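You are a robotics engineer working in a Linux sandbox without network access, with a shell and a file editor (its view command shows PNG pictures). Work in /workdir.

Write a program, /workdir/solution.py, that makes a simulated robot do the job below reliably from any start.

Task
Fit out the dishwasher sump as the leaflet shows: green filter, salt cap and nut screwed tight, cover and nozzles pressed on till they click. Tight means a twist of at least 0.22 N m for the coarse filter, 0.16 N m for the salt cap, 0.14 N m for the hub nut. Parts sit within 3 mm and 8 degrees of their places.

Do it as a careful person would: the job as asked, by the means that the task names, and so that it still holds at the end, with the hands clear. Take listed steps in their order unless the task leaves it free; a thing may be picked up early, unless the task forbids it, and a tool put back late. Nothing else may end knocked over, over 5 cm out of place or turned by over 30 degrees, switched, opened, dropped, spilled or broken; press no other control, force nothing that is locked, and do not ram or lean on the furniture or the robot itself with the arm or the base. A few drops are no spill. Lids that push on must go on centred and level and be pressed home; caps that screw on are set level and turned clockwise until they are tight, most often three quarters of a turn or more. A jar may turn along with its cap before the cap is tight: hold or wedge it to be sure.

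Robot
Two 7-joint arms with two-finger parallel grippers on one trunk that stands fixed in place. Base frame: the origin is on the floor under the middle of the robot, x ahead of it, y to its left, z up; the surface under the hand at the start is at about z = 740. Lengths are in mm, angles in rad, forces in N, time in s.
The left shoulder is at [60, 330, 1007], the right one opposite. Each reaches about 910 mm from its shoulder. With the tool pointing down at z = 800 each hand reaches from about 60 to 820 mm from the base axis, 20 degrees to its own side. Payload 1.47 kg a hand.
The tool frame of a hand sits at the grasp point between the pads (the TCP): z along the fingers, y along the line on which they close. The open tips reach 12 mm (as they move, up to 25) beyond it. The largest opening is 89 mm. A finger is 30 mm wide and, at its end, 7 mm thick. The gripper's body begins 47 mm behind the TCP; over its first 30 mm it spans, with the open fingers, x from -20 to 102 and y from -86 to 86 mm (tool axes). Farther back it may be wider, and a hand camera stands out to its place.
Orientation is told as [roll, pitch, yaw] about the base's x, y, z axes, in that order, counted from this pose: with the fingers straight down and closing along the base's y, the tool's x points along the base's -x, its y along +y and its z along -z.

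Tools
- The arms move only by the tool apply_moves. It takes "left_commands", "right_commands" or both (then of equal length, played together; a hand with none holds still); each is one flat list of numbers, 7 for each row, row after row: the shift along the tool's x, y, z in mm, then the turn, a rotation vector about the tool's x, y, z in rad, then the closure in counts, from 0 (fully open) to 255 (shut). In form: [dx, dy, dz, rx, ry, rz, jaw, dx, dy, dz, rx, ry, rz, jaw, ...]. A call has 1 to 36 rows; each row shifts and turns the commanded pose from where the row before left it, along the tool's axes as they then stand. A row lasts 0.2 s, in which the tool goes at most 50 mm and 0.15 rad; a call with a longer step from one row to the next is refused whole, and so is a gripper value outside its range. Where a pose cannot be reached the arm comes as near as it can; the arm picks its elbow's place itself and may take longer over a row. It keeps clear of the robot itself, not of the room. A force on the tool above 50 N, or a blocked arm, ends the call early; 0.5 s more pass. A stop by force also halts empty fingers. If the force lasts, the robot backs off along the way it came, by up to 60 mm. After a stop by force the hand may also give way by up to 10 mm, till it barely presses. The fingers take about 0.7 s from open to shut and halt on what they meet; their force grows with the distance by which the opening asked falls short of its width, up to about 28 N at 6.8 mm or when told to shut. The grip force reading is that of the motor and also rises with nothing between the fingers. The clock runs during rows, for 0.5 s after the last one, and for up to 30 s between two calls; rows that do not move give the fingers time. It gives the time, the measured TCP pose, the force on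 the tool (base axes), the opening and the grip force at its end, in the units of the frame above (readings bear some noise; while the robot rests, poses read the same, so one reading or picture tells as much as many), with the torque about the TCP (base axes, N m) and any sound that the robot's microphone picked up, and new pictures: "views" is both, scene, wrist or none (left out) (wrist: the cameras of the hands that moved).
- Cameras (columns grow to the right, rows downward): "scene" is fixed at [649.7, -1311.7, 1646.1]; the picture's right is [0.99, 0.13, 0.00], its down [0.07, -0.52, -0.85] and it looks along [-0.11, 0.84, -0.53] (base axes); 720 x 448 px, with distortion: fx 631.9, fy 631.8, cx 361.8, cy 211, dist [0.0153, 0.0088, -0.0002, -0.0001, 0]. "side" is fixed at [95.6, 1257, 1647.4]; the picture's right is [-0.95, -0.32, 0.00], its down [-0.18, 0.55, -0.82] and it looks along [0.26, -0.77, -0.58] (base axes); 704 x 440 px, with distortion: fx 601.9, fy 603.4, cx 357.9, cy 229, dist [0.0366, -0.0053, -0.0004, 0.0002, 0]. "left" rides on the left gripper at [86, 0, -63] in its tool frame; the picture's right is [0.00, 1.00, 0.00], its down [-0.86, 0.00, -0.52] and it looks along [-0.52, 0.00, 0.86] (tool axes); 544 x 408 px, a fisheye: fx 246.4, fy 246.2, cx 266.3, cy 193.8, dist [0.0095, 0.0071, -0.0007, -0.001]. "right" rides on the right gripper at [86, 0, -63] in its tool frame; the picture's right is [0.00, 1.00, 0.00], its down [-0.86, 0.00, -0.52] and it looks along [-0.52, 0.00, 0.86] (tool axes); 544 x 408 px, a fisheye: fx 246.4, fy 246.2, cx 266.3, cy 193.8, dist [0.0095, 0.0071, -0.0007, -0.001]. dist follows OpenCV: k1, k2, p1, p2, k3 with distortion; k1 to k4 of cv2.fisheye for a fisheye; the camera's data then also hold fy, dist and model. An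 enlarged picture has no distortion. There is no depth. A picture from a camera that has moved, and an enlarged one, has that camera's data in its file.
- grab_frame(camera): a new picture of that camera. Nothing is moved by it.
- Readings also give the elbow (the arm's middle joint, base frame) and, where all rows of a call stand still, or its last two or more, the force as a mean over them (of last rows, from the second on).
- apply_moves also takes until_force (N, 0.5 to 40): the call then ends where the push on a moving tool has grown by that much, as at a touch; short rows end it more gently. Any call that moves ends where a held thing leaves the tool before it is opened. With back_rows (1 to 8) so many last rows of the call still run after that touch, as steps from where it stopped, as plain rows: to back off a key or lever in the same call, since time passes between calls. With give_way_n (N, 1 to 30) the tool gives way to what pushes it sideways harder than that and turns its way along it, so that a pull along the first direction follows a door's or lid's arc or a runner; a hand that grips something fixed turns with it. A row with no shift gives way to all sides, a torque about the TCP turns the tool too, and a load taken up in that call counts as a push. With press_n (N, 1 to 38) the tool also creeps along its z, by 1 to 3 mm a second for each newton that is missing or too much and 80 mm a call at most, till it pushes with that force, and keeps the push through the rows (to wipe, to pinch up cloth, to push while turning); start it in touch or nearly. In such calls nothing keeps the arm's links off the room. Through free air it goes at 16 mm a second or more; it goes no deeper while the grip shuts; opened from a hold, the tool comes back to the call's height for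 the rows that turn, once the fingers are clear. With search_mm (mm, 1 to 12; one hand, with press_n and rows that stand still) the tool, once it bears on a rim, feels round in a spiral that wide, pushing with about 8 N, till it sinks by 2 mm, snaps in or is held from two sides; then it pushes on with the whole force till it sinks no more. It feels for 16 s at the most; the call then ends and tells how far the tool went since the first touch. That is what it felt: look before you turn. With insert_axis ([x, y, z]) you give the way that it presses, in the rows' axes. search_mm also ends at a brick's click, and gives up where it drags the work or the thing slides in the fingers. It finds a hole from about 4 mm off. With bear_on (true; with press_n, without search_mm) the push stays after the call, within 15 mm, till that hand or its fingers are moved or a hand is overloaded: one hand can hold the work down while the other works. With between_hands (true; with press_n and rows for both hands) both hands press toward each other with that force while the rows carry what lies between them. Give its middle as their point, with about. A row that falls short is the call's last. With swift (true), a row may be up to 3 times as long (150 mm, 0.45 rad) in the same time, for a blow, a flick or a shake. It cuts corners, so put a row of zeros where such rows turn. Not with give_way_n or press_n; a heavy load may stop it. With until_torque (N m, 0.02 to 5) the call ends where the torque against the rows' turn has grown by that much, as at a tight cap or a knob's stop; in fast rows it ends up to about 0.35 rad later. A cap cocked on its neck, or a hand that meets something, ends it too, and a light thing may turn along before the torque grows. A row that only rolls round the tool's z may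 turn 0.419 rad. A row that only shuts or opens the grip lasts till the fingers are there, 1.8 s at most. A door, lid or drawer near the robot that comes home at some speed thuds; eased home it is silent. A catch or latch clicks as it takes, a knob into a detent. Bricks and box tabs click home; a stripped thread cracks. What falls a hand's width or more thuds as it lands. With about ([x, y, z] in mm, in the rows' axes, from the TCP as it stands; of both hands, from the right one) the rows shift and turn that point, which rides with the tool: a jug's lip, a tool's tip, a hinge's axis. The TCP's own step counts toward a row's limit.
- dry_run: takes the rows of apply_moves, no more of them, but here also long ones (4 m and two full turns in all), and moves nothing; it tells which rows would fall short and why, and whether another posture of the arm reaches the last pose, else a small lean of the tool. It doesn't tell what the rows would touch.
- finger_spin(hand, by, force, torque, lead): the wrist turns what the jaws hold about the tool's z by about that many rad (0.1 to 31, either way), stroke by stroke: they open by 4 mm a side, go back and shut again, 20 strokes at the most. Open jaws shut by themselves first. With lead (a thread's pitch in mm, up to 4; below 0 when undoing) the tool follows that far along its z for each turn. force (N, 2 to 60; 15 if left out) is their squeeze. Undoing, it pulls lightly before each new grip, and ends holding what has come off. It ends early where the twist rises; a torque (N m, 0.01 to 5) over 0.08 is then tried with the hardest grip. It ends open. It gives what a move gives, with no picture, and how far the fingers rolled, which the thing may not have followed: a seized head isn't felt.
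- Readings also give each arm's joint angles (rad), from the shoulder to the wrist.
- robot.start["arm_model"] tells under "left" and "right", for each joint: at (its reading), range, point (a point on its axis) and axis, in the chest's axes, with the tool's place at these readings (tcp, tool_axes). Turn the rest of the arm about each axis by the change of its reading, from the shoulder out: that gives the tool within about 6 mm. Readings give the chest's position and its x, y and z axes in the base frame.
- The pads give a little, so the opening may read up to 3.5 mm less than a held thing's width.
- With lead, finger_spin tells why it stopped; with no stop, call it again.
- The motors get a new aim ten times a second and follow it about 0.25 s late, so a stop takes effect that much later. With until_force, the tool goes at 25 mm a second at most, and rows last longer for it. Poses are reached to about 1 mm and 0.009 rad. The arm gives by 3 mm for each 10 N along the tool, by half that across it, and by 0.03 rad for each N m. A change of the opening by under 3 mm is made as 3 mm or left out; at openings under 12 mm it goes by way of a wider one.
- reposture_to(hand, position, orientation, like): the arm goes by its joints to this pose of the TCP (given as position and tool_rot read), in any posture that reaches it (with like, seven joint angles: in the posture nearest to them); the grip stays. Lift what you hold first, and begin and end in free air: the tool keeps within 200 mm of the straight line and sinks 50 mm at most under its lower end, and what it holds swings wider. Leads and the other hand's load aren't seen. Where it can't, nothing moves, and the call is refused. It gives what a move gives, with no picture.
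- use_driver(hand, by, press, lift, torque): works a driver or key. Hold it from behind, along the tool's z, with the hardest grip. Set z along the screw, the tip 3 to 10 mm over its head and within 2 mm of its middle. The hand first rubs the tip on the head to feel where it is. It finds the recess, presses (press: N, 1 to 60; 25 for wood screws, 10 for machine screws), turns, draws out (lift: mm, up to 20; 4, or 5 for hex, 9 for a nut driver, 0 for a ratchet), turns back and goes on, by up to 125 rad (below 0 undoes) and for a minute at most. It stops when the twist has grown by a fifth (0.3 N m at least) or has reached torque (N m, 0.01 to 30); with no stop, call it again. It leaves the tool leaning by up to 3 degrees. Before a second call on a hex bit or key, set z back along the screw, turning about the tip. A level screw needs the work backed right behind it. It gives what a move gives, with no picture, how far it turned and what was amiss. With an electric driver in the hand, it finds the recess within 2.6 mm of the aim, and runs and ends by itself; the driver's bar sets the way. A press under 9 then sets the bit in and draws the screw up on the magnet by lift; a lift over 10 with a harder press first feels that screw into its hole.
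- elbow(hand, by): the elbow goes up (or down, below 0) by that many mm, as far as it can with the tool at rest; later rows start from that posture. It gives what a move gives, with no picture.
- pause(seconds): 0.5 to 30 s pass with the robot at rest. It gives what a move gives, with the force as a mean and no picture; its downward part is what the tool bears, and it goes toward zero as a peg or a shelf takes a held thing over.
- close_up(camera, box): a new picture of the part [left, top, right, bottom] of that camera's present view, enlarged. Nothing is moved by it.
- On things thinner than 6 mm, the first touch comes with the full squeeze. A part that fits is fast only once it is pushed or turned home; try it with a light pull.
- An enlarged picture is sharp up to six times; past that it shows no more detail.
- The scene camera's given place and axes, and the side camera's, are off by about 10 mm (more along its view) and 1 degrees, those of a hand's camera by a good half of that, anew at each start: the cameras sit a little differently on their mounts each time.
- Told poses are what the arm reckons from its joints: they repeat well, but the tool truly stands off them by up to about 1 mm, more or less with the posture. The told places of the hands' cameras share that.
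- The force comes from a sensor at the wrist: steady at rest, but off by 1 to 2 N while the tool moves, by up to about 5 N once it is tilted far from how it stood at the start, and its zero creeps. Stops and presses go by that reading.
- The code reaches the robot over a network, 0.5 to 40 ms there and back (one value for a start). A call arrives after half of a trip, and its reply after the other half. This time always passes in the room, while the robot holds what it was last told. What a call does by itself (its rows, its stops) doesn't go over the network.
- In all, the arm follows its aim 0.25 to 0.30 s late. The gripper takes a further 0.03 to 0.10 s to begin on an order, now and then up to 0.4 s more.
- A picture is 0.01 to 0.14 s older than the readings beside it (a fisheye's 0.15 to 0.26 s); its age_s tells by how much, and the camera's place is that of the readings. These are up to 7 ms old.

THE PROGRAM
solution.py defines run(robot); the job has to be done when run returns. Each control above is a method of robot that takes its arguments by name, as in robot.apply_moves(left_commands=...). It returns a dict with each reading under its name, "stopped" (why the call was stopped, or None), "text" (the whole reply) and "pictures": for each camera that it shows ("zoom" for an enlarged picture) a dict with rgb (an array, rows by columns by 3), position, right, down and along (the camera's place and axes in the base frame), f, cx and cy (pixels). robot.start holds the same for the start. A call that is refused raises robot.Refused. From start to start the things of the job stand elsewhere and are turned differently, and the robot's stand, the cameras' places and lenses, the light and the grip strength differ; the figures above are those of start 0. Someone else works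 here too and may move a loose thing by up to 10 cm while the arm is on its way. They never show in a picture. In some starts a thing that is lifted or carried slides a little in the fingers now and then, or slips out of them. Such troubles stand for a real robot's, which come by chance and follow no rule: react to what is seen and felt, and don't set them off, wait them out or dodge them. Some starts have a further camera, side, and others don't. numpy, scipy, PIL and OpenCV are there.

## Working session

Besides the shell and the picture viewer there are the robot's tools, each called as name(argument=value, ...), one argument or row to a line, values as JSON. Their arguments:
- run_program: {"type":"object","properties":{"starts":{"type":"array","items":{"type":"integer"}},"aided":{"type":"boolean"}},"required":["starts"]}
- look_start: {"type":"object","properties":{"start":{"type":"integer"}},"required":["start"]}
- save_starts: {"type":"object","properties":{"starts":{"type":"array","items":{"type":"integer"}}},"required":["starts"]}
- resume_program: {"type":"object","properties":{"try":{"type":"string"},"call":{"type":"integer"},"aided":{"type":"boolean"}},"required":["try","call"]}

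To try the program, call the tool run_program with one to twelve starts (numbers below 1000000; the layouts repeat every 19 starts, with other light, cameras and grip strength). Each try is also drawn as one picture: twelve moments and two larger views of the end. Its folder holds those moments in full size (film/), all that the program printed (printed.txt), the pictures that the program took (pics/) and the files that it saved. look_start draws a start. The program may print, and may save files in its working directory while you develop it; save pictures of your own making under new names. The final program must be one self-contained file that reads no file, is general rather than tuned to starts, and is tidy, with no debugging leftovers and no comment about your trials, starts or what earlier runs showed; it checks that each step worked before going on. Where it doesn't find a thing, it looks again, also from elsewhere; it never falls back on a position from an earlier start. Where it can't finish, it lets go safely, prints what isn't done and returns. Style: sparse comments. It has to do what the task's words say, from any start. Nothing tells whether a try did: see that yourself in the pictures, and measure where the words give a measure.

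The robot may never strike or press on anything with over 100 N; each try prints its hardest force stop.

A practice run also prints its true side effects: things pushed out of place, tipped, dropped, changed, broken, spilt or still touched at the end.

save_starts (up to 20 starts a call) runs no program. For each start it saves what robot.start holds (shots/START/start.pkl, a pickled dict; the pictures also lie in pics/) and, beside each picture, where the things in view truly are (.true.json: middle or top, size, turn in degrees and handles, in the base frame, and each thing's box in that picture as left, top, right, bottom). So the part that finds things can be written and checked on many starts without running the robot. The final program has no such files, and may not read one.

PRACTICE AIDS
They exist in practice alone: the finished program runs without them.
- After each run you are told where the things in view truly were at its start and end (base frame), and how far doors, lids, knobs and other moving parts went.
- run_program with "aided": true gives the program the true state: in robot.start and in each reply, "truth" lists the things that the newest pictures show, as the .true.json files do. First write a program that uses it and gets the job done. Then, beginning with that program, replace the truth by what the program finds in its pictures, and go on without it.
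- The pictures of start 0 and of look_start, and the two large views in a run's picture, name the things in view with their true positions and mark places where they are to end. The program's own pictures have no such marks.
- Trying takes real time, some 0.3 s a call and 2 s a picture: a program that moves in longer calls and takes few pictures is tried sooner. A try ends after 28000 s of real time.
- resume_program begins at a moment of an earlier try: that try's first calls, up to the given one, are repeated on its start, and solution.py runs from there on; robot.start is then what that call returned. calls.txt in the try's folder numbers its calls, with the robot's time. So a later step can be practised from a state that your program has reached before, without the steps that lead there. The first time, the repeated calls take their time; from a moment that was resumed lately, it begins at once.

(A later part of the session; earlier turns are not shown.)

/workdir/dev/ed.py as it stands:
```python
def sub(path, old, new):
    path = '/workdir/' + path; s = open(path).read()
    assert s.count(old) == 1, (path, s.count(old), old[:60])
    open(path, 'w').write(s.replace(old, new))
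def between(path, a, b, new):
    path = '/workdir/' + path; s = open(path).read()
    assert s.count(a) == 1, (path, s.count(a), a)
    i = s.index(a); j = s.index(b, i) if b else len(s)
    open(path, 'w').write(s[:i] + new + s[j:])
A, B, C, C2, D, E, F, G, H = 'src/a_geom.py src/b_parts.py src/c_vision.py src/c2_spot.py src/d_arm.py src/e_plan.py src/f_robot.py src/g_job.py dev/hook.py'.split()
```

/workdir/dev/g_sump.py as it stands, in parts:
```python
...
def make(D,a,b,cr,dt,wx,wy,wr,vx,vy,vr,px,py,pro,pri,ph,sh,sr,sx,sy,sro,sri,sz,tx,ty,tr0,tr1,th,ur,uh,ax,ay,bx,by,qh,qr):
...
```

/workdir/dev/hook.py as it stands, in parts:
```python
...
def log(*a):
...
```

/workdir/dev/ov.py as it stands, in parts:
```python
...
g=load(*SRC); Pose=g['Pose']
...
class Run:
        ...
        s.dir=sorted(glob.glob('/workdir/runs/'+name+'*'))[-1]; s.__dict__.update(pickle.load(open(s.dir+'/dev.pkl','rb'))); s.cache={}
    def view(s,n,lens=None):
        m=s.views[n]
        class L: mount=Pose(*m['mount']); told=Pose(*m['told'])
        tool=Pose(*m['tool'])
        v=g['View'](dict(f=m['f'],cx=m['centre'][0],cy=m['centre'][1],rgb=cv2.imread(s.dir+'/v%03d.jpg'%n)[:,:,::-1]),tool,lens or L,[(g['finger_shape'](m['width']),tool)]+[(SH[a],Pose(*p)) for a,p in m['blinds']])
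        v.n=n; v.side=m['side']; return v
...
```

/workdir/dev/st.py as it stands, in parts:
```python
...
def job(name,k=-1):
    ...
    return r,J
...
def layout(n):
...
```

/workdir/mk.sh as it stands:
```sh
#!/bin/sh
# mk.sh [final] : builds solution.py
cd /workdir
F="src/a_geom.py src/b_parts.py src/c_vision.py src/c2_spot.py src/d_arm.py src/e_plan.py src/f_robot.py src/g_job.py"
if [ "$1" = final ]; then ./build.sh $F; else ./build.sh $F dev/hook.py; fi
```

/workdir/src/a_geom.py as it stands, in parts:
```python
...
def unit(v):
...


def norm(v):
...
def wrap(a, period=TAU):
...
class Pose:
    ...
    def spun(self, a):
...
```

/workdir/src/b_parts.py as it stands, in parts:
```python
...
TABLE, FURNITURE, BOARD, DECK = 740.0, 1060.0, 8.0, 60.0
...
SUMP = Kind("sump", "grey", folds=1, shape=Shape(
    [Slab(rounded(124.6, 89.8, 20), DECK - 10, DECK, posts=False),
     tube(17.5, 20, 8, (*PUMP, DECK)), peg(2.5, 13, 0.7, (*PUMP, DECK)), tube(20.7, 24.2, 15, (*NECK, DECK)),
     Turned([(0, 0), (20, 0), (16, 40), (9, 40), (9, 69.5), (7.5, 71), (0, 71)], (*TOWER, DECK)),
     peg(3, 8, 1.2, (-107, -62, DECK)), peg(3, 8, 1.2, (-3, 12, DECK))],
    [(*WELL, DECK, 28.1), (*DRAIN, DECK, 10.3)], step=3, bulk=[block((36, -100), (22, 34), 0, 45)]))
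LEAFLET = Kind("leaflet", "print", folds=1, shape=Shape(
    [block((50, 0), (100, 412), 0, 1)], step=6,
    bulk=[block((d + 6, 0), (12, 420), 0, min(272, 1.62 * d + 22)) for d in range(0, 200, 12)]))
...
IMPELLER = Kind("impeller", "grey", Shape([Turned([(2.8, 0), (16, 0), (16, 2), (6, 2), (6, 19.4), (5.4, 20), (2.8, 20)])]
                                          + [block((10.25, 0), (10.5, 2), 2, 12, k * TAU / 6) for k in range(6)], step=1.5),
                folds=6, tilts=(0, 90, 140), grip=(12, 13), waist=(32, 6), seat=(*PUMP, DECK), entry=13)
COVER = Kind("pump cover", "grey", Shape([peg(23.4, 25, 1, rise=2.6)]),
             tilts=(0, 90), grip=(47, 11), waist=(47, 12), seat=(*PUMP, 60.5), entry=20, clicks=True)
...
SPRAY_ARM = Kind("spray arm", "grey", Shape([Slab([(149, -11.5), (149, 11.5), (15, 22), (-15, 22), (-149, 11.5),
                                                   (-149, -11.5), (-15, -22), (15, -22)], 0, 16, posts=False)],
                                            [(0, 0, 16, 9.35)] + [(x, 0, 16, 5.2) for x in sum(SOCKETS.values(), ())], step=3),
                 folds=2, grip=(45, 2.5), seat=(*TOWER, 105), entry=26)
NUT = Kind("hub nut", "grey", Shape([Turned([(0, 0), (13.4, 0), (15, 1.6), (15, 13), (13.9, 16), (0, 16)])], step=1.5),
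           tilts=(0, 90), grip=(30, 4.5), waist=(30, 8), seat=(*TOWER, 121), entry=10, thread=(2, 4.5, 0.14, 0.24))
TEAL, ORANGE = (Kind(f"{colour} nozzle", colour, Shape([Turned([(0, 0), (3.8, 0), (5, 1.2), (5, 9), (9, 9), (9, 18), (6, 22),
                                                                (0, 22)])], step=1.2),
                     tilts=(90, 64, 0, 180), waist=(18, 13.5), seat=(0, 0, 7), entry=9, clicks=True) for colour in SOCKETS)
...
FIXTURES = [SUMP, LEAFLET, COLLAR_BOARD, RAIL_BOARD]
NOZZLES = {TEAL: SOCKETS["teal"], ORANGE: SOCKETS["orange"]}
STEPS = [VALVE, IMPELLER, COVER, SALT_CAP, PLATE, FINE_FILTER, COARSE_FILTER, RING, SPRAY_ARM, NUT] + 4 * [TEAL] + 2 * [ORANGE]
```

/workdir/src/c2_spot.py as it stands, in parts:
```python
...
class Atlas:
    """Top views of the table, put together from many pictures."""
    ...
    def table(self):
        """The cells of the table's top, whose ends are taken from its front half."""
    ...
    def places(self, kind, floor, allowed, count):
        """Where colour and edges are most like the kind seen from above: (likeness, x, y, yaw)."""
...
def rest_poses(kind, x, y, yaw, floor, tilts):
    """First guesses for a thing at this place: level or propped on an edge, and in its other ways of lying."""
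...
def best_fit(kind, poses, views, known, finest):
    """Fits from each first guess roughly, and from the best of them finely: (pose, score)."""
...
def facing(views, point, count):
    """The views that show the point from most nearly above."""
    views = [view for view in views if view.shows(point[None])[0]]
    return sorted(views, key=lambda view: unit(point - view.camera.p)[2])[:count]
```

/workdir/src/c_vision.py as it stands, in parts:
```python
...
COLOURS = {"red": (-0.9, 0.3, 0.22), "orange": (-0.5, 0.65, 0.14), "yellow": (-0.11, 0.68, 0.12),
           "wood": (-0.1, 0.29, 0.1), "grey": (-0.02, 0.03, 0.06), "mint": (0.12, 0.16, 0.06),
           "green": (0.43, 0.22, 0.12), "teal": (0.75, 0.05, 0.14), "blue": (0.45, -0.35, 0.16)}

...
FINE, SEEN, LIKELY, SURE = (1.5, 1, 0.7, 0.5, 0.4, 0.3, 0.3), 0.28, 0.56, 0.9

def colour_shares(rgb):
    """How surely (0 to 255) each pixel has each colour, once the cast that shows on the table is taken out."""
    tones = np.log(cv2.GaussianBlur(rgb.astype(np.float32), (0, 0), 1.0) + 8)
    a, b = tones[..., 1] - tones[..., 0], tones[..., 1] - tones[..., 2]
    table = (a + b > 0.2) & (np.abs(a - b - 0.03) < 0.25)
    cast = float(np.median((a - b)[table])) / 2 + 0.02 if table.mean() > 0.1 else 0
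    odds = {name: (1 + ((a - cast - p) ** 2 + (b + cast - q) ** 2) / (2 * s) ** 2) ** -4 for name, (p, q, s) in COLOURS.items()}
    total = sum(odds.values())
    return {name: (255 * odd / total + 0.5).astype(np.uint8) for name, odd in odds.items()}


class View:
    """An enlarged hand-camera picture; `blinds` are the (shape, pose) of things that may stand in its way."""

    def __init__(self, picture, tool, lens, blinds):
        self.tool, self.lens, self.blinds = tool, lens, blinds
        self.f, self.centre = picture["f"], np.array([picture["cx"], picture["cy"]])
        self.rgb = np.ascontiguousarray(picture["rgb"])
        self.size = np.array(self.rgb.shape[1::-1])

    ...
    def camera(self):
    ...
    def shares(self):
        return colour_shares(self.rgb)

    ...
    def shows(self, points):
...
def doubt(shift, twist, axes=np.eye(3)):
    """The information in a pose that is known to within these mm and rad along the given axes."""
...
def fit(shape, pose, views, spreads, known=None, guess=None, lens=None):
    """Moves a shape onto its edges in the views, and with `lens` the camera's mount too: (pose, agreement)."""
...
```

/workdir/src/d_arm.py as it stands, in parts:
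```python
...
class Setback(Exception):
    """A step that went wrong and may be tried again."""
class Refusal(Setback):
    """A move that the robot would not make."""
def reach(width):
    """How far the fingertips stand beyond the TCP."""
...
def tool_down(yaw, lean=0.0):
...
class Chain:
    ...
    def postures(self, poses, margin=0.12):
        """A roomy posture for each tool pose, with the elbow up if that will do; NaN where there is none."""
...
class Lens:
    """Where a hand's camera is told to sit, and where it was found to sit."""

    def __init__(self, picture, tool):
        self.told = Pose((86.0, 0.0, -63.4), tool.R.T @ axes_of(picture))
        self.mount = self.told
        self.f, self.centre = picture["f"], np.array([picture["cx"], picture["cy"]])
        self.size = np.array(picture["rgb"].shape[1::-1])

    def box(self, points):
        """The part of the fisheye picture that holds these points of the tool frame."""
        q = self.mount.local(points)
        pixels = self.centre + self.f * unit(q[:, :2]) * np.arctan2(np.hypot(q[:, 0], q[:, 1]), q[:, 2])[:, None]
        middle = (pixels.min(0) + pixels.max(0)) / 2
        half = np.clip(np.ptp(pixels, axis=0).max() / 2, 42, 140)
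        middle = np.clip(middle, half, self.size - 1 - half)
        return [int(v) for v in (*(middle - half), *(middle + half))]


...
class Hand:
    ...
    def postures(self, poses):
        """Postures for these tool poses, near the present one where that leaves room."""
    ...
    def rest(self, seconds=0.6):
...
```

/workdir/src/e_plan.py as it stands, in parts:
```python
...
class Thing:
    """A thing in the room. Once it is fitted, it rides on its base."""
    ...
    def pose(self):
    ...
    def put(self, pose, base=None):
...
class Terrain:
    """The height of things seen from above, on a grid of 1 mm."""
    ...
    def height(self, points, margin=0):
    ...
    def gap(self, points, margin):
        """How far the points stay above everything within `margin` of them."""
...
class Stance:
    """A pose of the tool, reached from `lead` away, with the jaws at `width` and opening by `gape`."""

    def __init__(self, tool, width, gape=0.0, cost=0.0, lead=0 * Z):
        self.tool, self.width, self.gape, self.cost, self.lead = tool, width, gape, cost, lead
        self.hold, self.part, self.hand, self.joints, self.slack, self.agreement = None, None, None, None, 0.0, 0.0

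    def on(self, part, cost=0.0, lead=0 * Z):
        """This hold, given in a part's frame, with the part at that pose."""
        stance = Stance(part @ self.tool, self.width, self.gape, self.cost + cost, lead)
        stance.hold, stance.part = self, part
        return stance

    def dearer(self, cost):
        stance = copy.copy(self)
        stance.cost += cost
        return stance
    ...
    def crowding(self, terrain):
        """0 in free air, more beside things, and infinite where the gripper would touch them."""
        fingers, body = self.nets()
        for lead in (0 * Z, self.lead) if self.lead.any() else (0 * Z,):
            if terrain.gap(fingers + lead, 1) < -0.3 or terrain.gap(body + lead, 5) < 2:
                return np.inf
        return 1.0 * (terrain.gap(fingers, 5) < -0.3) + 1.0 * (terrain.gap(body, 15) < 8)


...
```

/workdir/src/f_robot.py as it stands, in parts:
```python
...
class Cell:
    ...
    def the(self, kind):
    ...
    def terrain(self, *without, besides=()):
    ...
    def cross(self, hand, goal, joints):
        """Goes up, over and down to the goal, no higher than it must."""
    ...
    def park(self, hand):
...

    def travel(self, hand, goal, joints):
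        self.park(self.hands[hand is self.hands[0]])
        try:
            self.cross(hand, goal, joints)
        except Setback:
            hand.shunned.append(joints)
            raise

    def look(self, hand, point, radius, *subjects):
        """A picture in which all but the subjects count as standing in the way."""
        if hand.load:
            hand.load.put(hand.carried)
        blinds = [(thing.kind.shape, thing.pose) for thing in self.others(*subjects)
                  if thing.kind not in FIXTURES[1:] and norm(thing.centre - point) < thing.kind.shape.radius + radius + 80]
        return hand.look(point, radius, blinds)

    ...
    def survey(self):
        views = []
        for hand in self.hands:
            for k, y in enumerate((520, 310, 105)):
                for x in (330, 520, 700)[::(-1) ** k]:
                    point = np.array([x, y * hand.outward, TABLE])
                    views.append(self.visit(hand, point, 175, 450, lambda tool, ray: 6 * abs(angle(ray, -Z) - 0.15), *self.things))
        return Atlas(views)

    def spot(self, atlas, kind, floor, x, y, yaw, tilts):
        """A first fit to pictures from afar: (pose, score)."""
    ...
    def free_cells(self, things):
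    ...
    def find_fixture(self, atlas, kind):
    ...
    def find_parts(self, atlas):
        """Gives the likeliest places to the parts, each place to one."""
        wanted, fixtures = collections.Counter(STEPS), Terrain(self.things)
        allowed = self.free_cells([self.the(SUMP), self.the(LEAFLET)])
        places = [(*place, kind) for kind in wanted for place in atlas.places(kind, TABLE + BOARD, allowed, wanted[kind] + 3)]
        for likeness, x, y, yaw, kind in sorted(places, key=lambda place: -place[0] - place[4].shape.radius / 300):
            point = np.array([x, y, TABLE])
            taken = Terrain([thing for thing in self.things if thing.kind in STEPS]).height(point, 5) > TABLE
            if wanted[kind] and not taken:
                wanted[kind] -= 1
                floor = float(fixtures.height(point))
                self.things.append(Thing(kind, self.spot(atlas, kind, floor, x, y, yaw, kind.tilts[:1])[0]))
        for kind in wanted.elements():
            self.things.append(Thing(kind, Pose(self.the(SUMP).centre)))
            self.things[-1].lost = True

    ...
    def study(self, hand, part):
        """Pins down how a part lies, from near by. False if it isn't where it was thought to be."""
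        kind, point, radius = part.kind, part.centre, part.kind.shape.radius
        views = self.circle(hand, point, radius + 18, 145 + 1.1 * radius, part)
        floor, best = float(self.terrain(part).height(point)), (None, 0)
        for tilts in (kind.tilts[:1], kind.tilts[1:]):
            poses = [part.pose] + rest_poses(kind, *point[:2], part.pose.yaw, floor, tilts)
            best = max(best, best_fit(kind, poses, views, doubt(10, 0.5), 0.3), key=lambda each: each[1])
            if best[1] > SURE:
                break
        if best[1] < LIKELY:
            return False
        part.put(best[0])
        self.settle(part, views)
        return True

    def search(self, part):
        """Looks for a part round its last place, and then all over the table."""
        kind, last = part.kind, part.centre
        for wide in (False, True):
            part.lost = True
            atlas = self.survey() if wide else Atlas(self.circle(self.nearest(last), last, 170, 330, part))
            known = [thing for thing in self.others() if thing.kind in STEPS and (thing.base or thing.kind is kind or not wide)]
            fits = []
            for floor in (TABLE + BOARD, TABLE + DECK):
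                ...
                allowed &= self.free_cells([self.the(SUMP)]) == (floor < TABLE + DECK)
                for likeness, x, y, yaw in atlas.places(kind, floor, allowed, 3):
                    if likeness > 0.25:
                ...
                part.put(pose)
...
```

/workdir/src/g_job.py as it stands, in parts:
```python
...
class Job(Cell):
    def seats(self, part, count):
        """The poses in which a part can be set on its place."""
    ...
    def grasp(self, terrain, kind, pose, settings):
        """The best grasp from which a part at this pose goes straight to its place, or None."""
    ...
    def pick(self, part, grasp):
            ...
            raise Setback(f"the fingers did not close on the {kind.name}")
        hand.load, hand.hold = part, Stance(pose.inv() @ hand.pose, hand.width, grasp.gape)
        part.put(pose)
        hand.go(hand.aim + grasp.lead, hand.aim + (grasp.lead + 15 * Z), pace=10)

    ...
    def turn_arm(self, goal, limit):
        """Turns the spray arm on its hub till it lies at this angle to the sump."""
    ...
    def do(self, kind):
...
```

View /tmp/o.png

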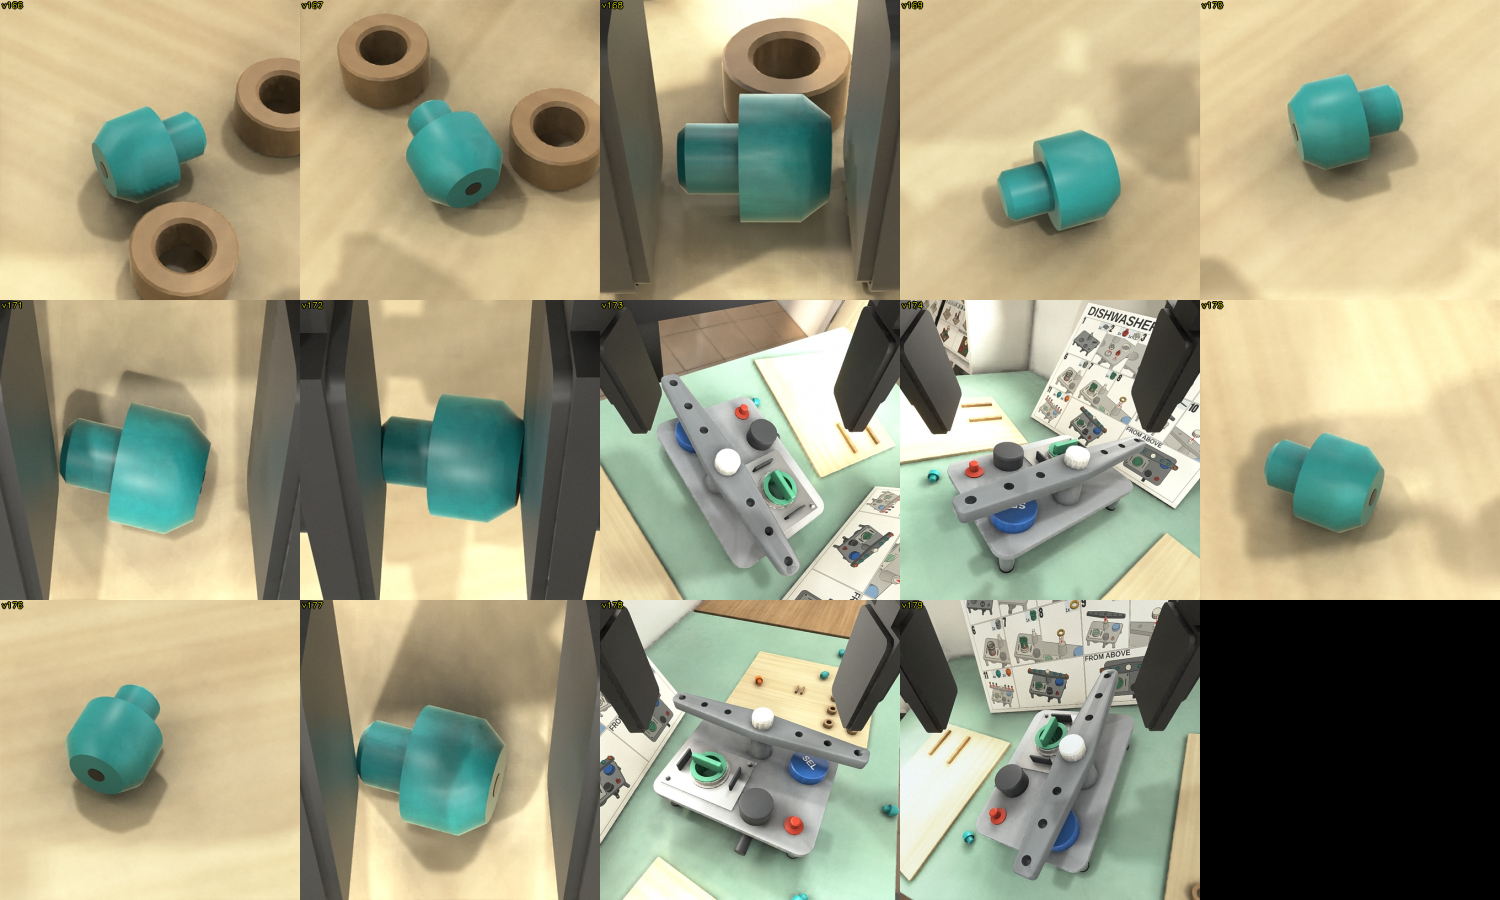

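```bash
cd /workdir && cp -r src /tmp/src_047 && cat > /tmp/e9.py <<'E'
from ed import *
between(C,'''def colour_shares(rgb):''','''class View:''','''def chroma(rgb):
    tones = np.log(cv2.GaussianBlur(rgb.astype(np.float32), (0, 0), 1.0) + 8)
    return tones[..., 1:2] - tones[..., ::2]


def table_tone(views):
    """The table's colour in these pictures: that of the greenest wide area."""
    tones = np.concatenate([chroma(view.rgb)[::6, ::6].reshape(-1, 2) for view in views])
    low, high = np.percentile(tones[:, 0], [70, 90])
    return np.median(tones[(tones[:, 0] >= low) & (tones[:, 0] <= high)], 0).tolist()


def colour_shares(rgb, table):
    """How surely (0 to 255) each pixel has each colour, once the cast that shows on the table is taken out."""
    cast = (table[0] - table[1]) / 2 + 0.02
    a, b = np.moveaxis(chroma(rgb) + np.float32([-cast, cast]), -1, 0)
    colours = {**COLOURS, "mint": (table[0] - cast, table[1] + cast, 0.06)}
    odds = {name: (1 + ((a - p) ** 2 + (b - q) ** 2) / (2 * s) ** 2) ** -4 for name, (p, q, s) in colours.items()}
    total = sum(odds.values())
    return {name: (255 * odd / total + 0.5).astype(np.uint8) for name, odd in odds.items()}


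''')
sub(C,'''           "wood": (-0.1, 0.29, 0.1), "grey": (-0.02, 0.03, 0.06), "mint": (0.12, 0.16, 0.06),
''','''           "wood": (-0.1, 0.29, 0.1), "grey": (-0.02, 0.03, 0.06),
''')
sub(C,'''colour_shares(self.rgb)''','''colour_shares(self.rgb, self.lens.table)''')
sub(D,'''    """Where a hand's camera is told to sit, and where it was found to sit."""''','''    """Where a hand's camera is told to sit, where it was found to sit, and how the table looks to it."""''')
sub(D,'''        self.mount = self.told
''','''        self.mount, self.table = self.told, None
''')
sub(F,'''*self.things))
        return Atlas(views)''','''*self.things))
            hand.lens.table = table_tone(views[-9:])
        return Atlas(views)''')
# no view of a place
sub(C2,'''    """The views that show the point from most nearly above."""
    views = [view for view in views if view.shows(point[None])[0]]
    return sorted(views, key=lambda view: unit(point - view.camera.p)[2])[:count]''','''    """The views that show the point from most nearly above."""
    showing = [view for view in views if view.shows(point[None])[0]]
    return sorted(showing or views, key=lambda view: unit(point - view.camera.p)[2])[:count]''')
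# study: second round about the best place so far
between(F,'''        floor, best = float(self.terrain(part).height(point)), (None, 0)''','''        if best[1] < LIKELY:''','''        floor, best = float(self.terrain(part).height(point)), (part.pose, 0)
        for tilts in (kind.tilts[:1], kind.tilts[1:], kind.tilts[:1]):
            poses = [part.pose] + rest_poses(kind, *best[0](kind.shape.centre)[:2], part.pose.yaw, floor, tilts)
            best = max(best, best_fit(kind, poses, views, doubt(10, 0.5), 0.3), key=lambda each: each[1])
            if best[1] > SURE:
                break
''')
# leeway
sub(E,'''    """A pose of the tool, reached from `lead` away, with the jaws at `width` and opening by `gape`."""

    def __init__(self, tool, width, gape=0.0, cost=0.0, lead=0 * Z):
        self.tool, self.width, self.gape, self.cost, self.lead = tool, width, gape, cost, lead
''','''    """A pose of the tool, reached from `lead` away, with the jaws at `width` and opening by `gape`.

    `leeway` is how far the fingertips may seem to dip into what is under them.
    """

    def __init__(self, tool, width, gape=0.0, cost=0.0, lead=0 * Z, leeway=0.3):
        self.tool, self.width, self.gape, self.cost, self.lead, self.leeway = tool, width, gape, cost, lead, leeway
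''')
sub(E,'''self.cost + cost, lead)''','''self.cost + cost, lead, self.leeway)''')
sub(E,'''terrain.gap(fingers + lead, 1) < -0.3 or''','''terrain.gap(fingers + lead, 1) < -self.leeway or''')
sub(G,'''hand.width, grasp.gape)
        part.put(pose)''','''hand.width, grasp.gape, leeway=1.5)
        part.put(pose)''')
# by way of home
between(F,'''    def travel(self, hand, goal, joints):''','''    def look(''','''    def travel(self, hand, goal, joints):
        """Goes to the goal with the other hand out of the way, if need be by way of its own home."""
        self.park(self.hands[hand is self.hands[0]])
        for _ in range(2):
            with contextlib.suppress(Setback if _ else Refusal):
                return self.cross(hand, goal, joints)

''')
E
echo; grep -n "Refusal" src/*.py | cut -c1-150
```

```text
src/d_arm.py:13:class Refusal(Setback):
src/d_arm.py:231:            raise Refusal(f"the robot refused a move ({refusal})")
src/f_robot.py:78:                with contextlib.suppress(Refusal):
```

```bash
cd /workdir && python3 - <<'E'
s=open('/tmp/e9.py').read()
s=s[:s.index('# by way of home')]
s+='''
between(F,"""    def travel(self, hand, goal, joints):""","""    def look(""",\'\'\'    def travel(self, hand, goal, joints):
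        """Goes to the goal with the other hand out of the way. A posture that can't be got to is shunned from then on."""
        self.park(self.hands[hand is self.hands[0]])
        hand.shunned.append(joints)
        try:
            self.cross(hand, goal, joints)
        except Refusal:
            self.cross(hand, hand.midway, hand.chain.postures([hand.midway])[0])
            self.cross(hand, goal, joints)
        hand.shunned.pop()

\'\'\')
sub(F,"""raise Setback(f"no free way""","""raise Refusal(f"no free way""")
sub(D,"""tool_down(1.2 * self.outward))
""","""tool_down(1.2 * self.outward))
        self.midway = Pose((450, 280 * self.outward, 1060), tool_down(0))
""")
sub(D,\'\'\'    """A move that the robot would not make."""\'\'\',\'\'\'    """A move for which there was no way."""\'\'\')
between(G,"""    def take(self, part):""","""            if part.lost or not""",\'\'\'    def present(self, nozzle):
        """Turns the spray arm if that makes the nozzle's socket much easier to reach."""
        arm, costs = self.the(SPRAY_ARM), {}
        now = arm.place
        for by in (0, 0.3, -0.3, 0.6, -0.6, 0.9, -0.9, 1.2, -1.2):
            arm.place = now.spun(by)
            settings = self.settings(self.terrain(nozzle), nozzle)
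            costs[by] = settings[0][1].cost + abs(by) + 2 * bool(by) if settings else np.inf
            if costs[0] < 3:
                break
        arm.place, by = now, min(costs, key=costs.get)
        if by:
            self.turn_arm(now.yaw + by, 0.1)

    def take(self, part):
        """Gets the part into a hand that can fit it, by way of a free place if need be."""
        for _ in range(5):
            if part.kind in NOZZLES:
                self.present(part)
\'\'\')
'''
open('/tmp/e9.py','w').write(s)
E
./py /tmp/e9.py && sed -i 's/class L: mount=Pose(\*m\[.mount.\]); told=Pose(\*m\[.told.\])/class L: mount=Pose(*m["mount"]); told=Pose(*m["told"]); table=s.tone(m["side"])/' dev/ov.py && python3 - <<'E'
s=open('/workdir/dev/ov.py').read()
s=s.replace('''    def view(s,n,lens=None):''','''    def tone(s,side):
        if side not in s.cache:
            class V:
                def __init__(v,n): v.rgb=cv2.imread(s.dir+'/v%03d.jpg'%n)[:,:,::-1]
            s.cache[side]=g['table_tone']([V(n) for n,m in enumerate(s.views[:18]) if m['side']==side])
        return s.cache[side]
    def view(s,n,lens=None):''')
open('/workdir/dev/ov.py','w').write(s)
E
grep -n "def yaw" -A4 src/a_geom.py; grep -n "def spun" -A3 src/a_geom.py; cat > /tmp/reg.py <<'E'
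from st import *
import os,sys
for d in sys.argv[1:]:
    try: r,J=job(d,0)
    except Exception as e: print(d,'skip'); continue
    L=layout(int(d[-2:])%19)
    views=[r.view(i) for i in range(18)]
    for v in views: v.lens.mount=v.lens.told
    atlas=Atlas(views); J.things=[]; J.table=atlas.table()
    ys=atlas.ys[J.table.any(0)][[0,-1]]; xs=atlas.xs[J.table.any(1)][[0,-1]]
    for kind in FIXTURES[:2]: J.things.append(Thing(kind,J.find_fixture(atlas,kind)))
    for v in views: v.lens.mount=J.hands[v.side=='right'].lens.mount
    atlas=Atlas(views)
    for kind in FIXTURES[2:]: J.things.append(Thing(kind,J.find_fixture(atlas,kind)))
    J.find_parts(atlas)
    off=(L.the(SUMP).centre-J.the(SUMP).centre); bad=[]
    for t in L.things:
        e=min(norm((u.centre+off-t.centre)[:2]) for u in J.things if u.kind is t.kind)
        if e>(40 if t.kind is LEAFLET else 16): bad.append('%s %.0f'%(t.kind.name,e))
    print(d,'tone',np.round([r.tone('left'),r.tone('right')],2).tolist(),'width',np.ptp(ys),xs,'off',off,bad,flush=True)
E
R=$(ls runs | grep -E "^04[3467]_"); (./py /tmp/reg.py $(echo "$R" | awk 'NR%2==0') > /tmp/r0.txt 2>&1 &) ; ./py /tmp/reg.py $(echo "$R" | awk 'NR%2==1') > /tmp/r1.txt 2>&1; sleep 20; cat /tmp/r0.txt /tmp/r1.txt | cut -c1-200
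```

```text
91:    def yaw(self):
92-        return bearing(self.R[:, 0])
93-
94-
95-def segment(a, b, step):
83:    def spun(self, a):
84-        return Pose(self.p, self.R @ turn(a * Z))
85-
86-    @property
043_start40 skip
043_start42 tone [[0.13, 0.18], [0.15, 0.18]] width 1228 [388 904] off [-7.3  1.3  0. ] []
044_start44 tone [[0.11, 0.16], [0.19, 0.14]] width 1230 [194 884] off [-0.5 -0.9  0. ] []
044_start46 tone [[0.19, 0.14], [0.16, 0.15]] width 1222 [250 902] off [-4.5 -2.1  0. ] []
044_start48 tone [[0.15, 0.16], [0.1, 0.15]] width 1228 [244 906] off [ 1.9 -3.5  0. ] []
044_start50 tone [[0.14, 0.18], [0.15, 0.12]] width 1228 [294 900] off [-2.2 -0.7  0. ] []
046_start52 tone [[0.1, 0.21], [0.12, 0.14]] width 1236 [292 908] off [-0.1 -3.7  0. ] []
046_start54 tone [[0.12, 0.11], [0.22, 0.05]] width 1232 [344 906] off [-2.9  3.8  0. ] []
046_start56 skip
046_start58 tone [[0.18, 0.14], [0.15, 0.15]] width 1224 [296 896] off [ 2.  -5.3  0. ] []
047_start60 tone [[0.07, 0.21], [0.03, 0.13]] width 1218 [238 904] off [9.2 1.6 0. ] []
047_start62 tone [[0.17, 0.15], [0.14, 0.14]] width 1224 [194 896] off [1.4 3.3 0. ] []
047_start69 tone [[0.09, 0.17], [0.06, 0.18]] width 1226 [296 902] off [-4.   1.2  0. ] []
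047_start75 tone [[0.12, 0.18], [0.14, 0.18]] width 1226 [342 908] off [-11.3   4.9   0. ] ['impeller 84']
043_start39 tone [[0.11, 0.16], [0.1, 0.17]] width 1226 [292 900] off [-4.9 -1.1  0. ] []
043_start41 tone [[0.16, 0.2], [0.12, 0.21]] width 1210 [250 906] off [-5.3 -1.   0. ] []
044_start43 skip
044_start45 tone [[0.14, 0.16], [0.09, 0.17]] width 1244 [392 902] off [ 3.9 -5.2  0. ] []
044_start47 tone [[0.19, 0.16], [0.12, 0.11]] width 1216 [292 904] off [-4.5  2.1  0. ] []
044_start49 tone [[0.11, 0.18], [0.16, 0.15]] width 1230 [294 906] off [3.6 0.9 0. ] []
046_start51 tone [[0.2, 0.12], [0.12, 0.15]] width 1224 [392 898] off [-3.7  0.2  0. ] []
046_start53 tone [[0.16, 0.19], [0.09, 0.23]] width 1218 [288 906] off [2.  1.4 0. ] []
046_start55 skip
046_start57 tone [[0.04, 0.21], [0.14, 0.11]] width 1226 [288 900] off [3.7 9.6 0. ] []
047_start59 tone [[0.17, 0.12], [0.09, 0.1]] width 1224 [294 904] off [2.  1.7 0. ] []
047_start61 tone [[0.12, 0.16], [0.16, 0.14]] width 1234 [396 904] off [-1.2  3.9  0. ] []
047_start63 tone [[0.15, 0.15], [0.16, 0.15]] width 1222 [190 888] off [-0.1 -3.   0. ] []
047_start74 tone [[0.14, 0.18], [0.11, 0.2]] width 1220 [346 904] off [-9.1 -6.   0. ] []
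```

```bash
cd /workdir && grep -E "spot (impeller|hub nut|pump cover)" runs/047_start75/log.txt | cut -c1-150 | head -5; cat > /tmp/d5.py <<'E'
from st import *
r,J=job('047_start75',0)
views=[r.view(i) for i in range(18)]
for v in views: v.lens.mount=J.hands[v.side=='right'].lens.mount
atlas=Atlas(views)
allowed=J.free_cells([J.the(SUMP),J.the(LEAFLET)])
for k in (IMPELLER,NUT,COVER): print(k.name,[(round(p[0],2),int(p[1]),int(p[2])) for p in atlas.places(k,748,allowed,5)])
print([(t.kind.name,t.centre) for t in layout(18).things if t.kind in (IMPELLER,NUT,COVER)])
r,J=job('047_start61',12)
for vs,c in (((169,170),None),((175,176),None)):
    views=[r.view(i) for i in vs]
    f=[f for f in r.fits if f['views']==list(vs)][0]
    part=Thing(TEAL,Pose(*f['start'])); J.things.append(part)
    J.circle=lambda *a: views
    print(J.study(J.hands[1],part),part.centre,np.degrees(part.tilt)); J.things.pop()
E
./py /tmp/d5.py; ./py dev/ov.py 047_start75 /tmp/o.png -c 3 -s 400 v3-5
```

```text
 108  156.9     fit#10 spot hub nut v [10, 11] score 1.20 [ 522.26 -565.44  739.27] tilt 4.1>36 yaw -0.1 moved [-1.27 -1.11 -0.75] [-2.38  3.33 -0.01]
 108  156.9     fit#13 spot pump cover v [8, 3, 7] score 1.18 [761.75 201.07 740.08] tilt 1.2>-12 yaw -180.0 moved [ 2.   -0.99  0.07] [  -1.9     0.4
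 108  156.9     fit#22 spot impeller v [6, 7, 5] score 0.39 [404.6  164.45 754.31] tilt 7.3>-133 yaw 32.6 moved [-2.27 -2.47  6.23] [ 3.76 -6.42 32.65
 215  339.1     fit#39 spot impeller v [46, 47] score 0.49 [408.47 165.71 752.02] tilt 129.0>158 yaw 147.5 moved [ -6.75   2.6  -12.26] [ -31.89 -125.
 215  339.1     fit#40 spot impeller v [46, 47] score 0.81 [417.75 249.42 748.31] tilt 0.2>-91 yaw 45.5 moved [-0.25 -0.6   0.31] [ 0.19 -0.08 45.5 ]
impeller [(1.13, 522, -566), (0.72, 700, -434), (0.68, 428, -438), (0.55, 406, 166), (0.54, 768, 208)]
hub nut [(1.64, 524, -564), (1.06, 700, -434), (1.05, 428, -436), (0.82, 574, -344), (0.77, 488, -302)]
pump cover [(1.49, 760, 202), (0.83, 526, -566), (0.74, 690, -438), (0.7, 438, -438), (0.66, 528, -436)]
[('impeller', array([418., 249., 758.])), ('pump cover', array([762., 201., 752.])), ('hub nut', array([ 522., -564.,  748.]))]
True [ 575.7 -467.2  757.4] 89.72998607672268
True [ 584.8 -466.5  757.4] 90.01774532676446
```

View /tmp/o.png

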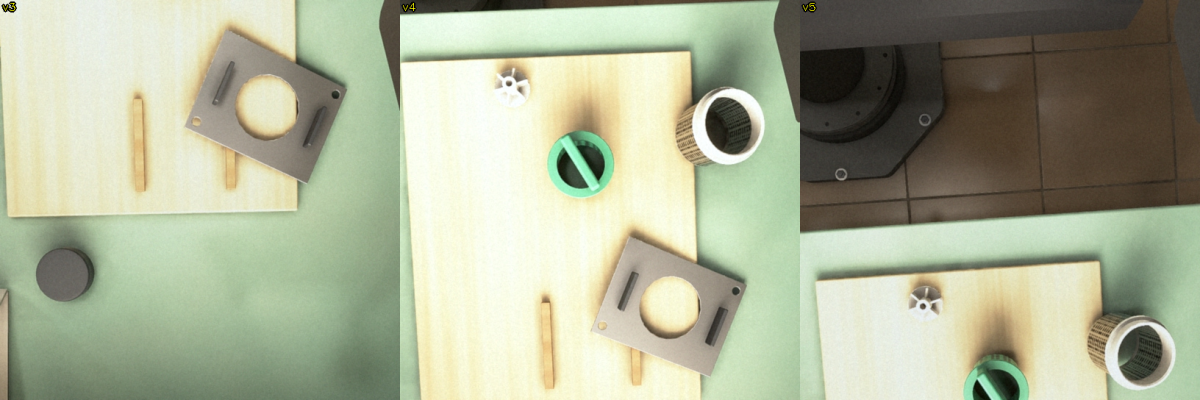

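```bash
cd /workdir && for d in runs/04[3467]_*; do awk '/=====/{exit} /fit#[0-9]* spot/' $d/log.txt; done | sed -E 's/.*spot ([a-z ]*) v .*score ([0-9.]*).*/\1:\2/' | sort | awk -F: '{a[$1]=a[$1]" "$2; n[$1]++} END{for(k in a){split(a[k],v," "); print k, "n",n[k],"low:",v[1],v[2],v[3],v[4],v[5],v[6],"median",v[int(n[k]/2)]}}'; cat > /tmp/d5.py <<'E'
from st import *
r,J=job('047_start75',0)
views=[r.view(i) for i in range(18)]
for v in views: v.lens.mount=J.hands[v.side=='right'].lens.mount
atlas=Atlas(views)
allowed=J.free_cells([J.the(SUMP),J.the(LEAFLET)])
for p in atlas.places(IMPELLER,748,allowed,20): print(round(p[0],2),int(p[1]),int(p[2]),'%.2f'%J.spot(atlas,IMPELLER,float(Terrain(J.things[:4]).height(np.array([p[1],p[2],0]))),*p[1:],[0])[1])
E
./py /tmp/d5.py | paste - - - -
```

```text
check valve n 24 low: 0.92 0.99 1.00 1.02 1.16 1.18 median 1.25
hub nut n 24 low: 1.03 1.03 1.05 1.07 1.08 1.10 median 1.16
board with collars n 51 low: 0.72 0.73 0.78 0.90 0.90 0.90 median 1.04
sump n 41 low: 0.65 0.67 0.68 0.70 0.72 0.73 median 1.27
sieve plate n 24 low: 1.03 1.08 1.10 1.11 1.11 1.11 median 1.20
salt cap n 24 low: 1.16 1.17 1.18 1.19 1.19 1.19 median 1.24
fine filter n 24 low: 0.72 0.80 0.82 0.85 0.85 0.86 median 0.92
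board with rails n 27 low: 0.78 0.78 0.79 1.08 1.11 1.12 median 1.24
bearing ring n 24 low: 0.80 0.86 0.89 1.01 1.01 1.01 median 1.14
teal nozzle n 96 low: 0.72 0.76 0.85 0.86 0.87 0.90 median 1.12
pump cover n 24 low: 1.13 1.14 1.15 1.15 1.16 1.17 median 1.20
spray arm n 24 low: 0.38 0.95 1.05 1.06 1.07 1.08 median 1.13
impeller n 24 low: 0.39 0.91 0.98 0.99 1.00 1.02 median 1.08
coarse filter n 24 low: 1.17 1.19 1.19 1.19 1.19 1.20 median 1.22
orange nozzle n 48 low: 0.76 0.79 0.86 0.94 0.97 1.00 median 1.14
1.13 522 -566 0.71	0.72 700 -434 0.59	0.68 428 -438 0.60	0.55 406 166 0.39
0.54 768 208 0.44	0.53 616 382 0.24	0.52 768 192 0.43	0.48 572 356 0.42
0.48 636 342 0.41	0.47 418 248 0.78	0.47 548 394 0.35	0.46 578 370 0.41
0.46 676 -436 0.47	0.46 754 202 0.48	0.46 610 436 0.51	0.46 456 -436 0.45
0.45 642 422 0.56	0.45 666 410 0.43	0.44 660 396 0.37	0.43 604 422 0.43
```

```bash
cd /workdir && cat > /tmp/e10.py <<'E'
from ed import *
between(F,'''        places = [(*place, kind) for kind in wanted''','''        for kind in wanted.elements():''','''        places = [(*place, kind) for kind in wanted for place in atlas.places(kind, TABLE + BOARD, allowed, wanted[kind] + 15)]
        places.sort(key=lambda place: -place[0] - place[4].shape.radius / 300)
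        for least, (likeness, x, y, yaw, kind) in itertools.product((LIKELY, 0), places):
            point = np.array([x, y, TABLE])
            if wanted[kind] and Terrain(thing for thing in self.things if thing.kind in STEPS).height(point, 5) == TABLE:
                pose, score = self.spot(atlas, kind, float(fixtures.height(point)), x, y, yaw, kind.tilts[:1])
                if score > least:
                    wanted[kind] -= 1
                    self.things.append(Thing(kind, pose))
''')
sub(F,'''"""Gives the likeliest places to the parts, each place to one."""''','''"""Gives the likeliest places to the parts, each place to one: first those that a fit bears out, then the rest."""''')
sub(F,'''atlas.places(kind, floor, allowed, 3):''','''atlas.places(kind, floor, allowed, 12 if wide and floor < TABLE + DECK else 3):''')
E
./py /tmp/e10.py; (./py /tmp/reg.py 047_start75 047_start59 047_start60 047_start74 > /tmp/r0.txt 2>&1 &) ; ./py /tmp/reg.py 046_start54 044_start49 047_start62 046_start57; sleep 8; cat /tmp/r0.txt; cat /tmp/plan.py
```

```text
046_start54 tone [[0.12, 0.11], [0.22, 0.05]] width 1232 [344 906] off [-2.9  3.8  0. ] []
044_start49 tone [[0.11, 0.18], [0.16, 0.15]] width 1230 [294 906] off [3.6 0.9 0. ] []
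047_start62 tone [[0.17, 0.15], [0.14, 0.14]] width 1224 [194 896] off [1.4 3.3 0. ] []
046_start57 tone [[0.04, 0.21], [0.14, 0.11]] width 1226 [288 900] off [3.7 9.6 0. ] []
047_start75 tone [[0.12, 0.18], [0.14, 0.18]] width 1226 [342 908] off [-11.3   4.9   0. ] []
047_start59 tone [[0.17, 0.12], [0.09, 0.1]] width 1224 [294 904] off [2.  1.7 0. ] []
047_start60 tone [[0.07, 0.21], [0.03, 0.13]] width 1218 [238 904] off [9.2 1.6 0. ] []
047_start74 tone [[0.14, 0.18], [0.11, 0.2]] width 1220 [346 904] off [-9.1 -6.   0. ] []
from st import *
import sys,time
for n in [int(a) for a in sys.argv[1:]]:
    J=layout(n); sump=J.the(SUMP); out=[]
    def shift(part,settings=()):
        t0=time.process_time(); p=J.detour(part,settings)
        out.append('%s:%s %.0fs'%(part.kind.name[:6],('via %s%.1f>%s'%(p[0].hand.side[0],p[0].cost,p[1].part.p[:2].round()) if p else 'NOWAY@%s'%part.centre),time.process_time()-t0))
        if p:
            k=part.kind; r=p[1].part; tilt=min(k.tilts,key=lambda t:abs(t-angle(r.axis,Z)))
            part.put(resting(k.shape,tilt,bearing(r.axis),*r(k.shape.centre)[:2],float(J.terrain(part).height(r.p))))
        return bool(p)
    J.shift=shift; J.study=lambda *a:True
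    def fit_part(part):
        kind=part.kind; T=J.terrain(part); S=J.settings(T,part)
        if not S: out.append(kind.name[:6]+':NOSEAT')
        else:
            gr=J.grasp(T,kind,part.pose,S)
            if not gr: shift(part,S)
            elif gr.cost>5: out.append('%s:%s%.1f'%(kind.name[:6],gr.hand.side[0],gr.cost))
        if kind in NOZZLES: part.put(J.seats(part)[0],J.the(SPRAY_ARM))
        else: part.put(sump.pose@Pose(kind.seat),sump)
        if kind in (VALVE,SPRAY_ARM): out.append('['+kind.name[:5]+']')
    J.fit_part=fit_part
    for kind in STEPS[:-1]: J.do(kind)
    print(n,' | '.join(out),flush=True)
```

```bash
cd /workdir && python3 - <<'E'
s=open('/tmp/plan.py').read()
s=s.replace("J.seats(part)[0]","J.seats(part,24)[0]")
s=s.replace("    def fit_part(part):\n        kind=part.kind;","""    def turn_arm(goal,limit):
        arm=J.the(SPRAY_ARM); out.append('TURN %.1f'%goal); arm.place=arm.place.spun(wrap(goal-arm.place.yaw,np.pi))
    J.turn_arm=turn_arm
    def fit_part(part):
        if part.kind in NOZZLES: J.present(part)
        kind=part.kind;""")
s=s.replace("            gr=J.grasp","            if S[0][1].cost>3: out.append('%s:seat%.1f'%(kind.name[:6],S[0][1].cost))\n            gr=J.grasp")
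s=s.replace("for kind in STEPS[:-1]: J.do(kind)","for kind in STEPS[:len(J.things)-4]: J.do(kind)")
open('/tmp/plan.py','w').write(s)
E
(./py /tmp/plan.py 5 6 3 8 > /tmp/r0.txt 2>&1 &) ; ./py /tmp/plan.py 13 10 7 16 > /tmp/r1.txt 2>&1; sleep 30; cat /tmp/r0.txt /tmp/r1.txt | cut -c1-420
```

```text
5 orange:via l0.4>[651. 180.] 6s | teal n:via l2.2>[409. 180.] 3s | [check] | [spray] | TURN -0.6 | teal n:via r4.0>[ 494. -390.] 33s
6 orange:via r0.1>[ 410. -246.] 5s | [check] | orange:via r0.1>[ 410. -246.] 5s | [spray] | teal n:via l2.3>[374. 310.] 4s | teal n:via r4.8>[ 470. -246.] 5s
3 hub nu:via l0.3>[340. -80.] 1s | teal n:via r2.7>[ 550. -306.] 2s | check :via l8.1>[314. -40.] 11s | [check] | [spray]
8 [check] | [spray] | teal n:via l4.8>[346. -70.] 2s | teal n:via l1.4>[351. -60.] 5s
13 teal n:via l0.9>[534. 310.] 3s | [check] | [spray] | teal n:via r0.2>[ 471. -140.] 8s
10 teal n:via l0.9>[534. 450.] 4s | [check] | [spray]
7 hub nu:via l3.0>[660. 320.] 1s | teal n:via r0.3>[471. -80.] 9s | teal n:via r2.8>[ 570. -194.] 6s | [check] | [spray] | teal n:via r2.0>[ 469. -460.] 10s
16 teal n:via r1.3>[451.  60.] 6s | teal n:via l0.1>[454. 310.] 5s | [check] | [spray]
```

```bash
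cd /workdir && ./mk.sh
```

```text
2023 solution.py
```

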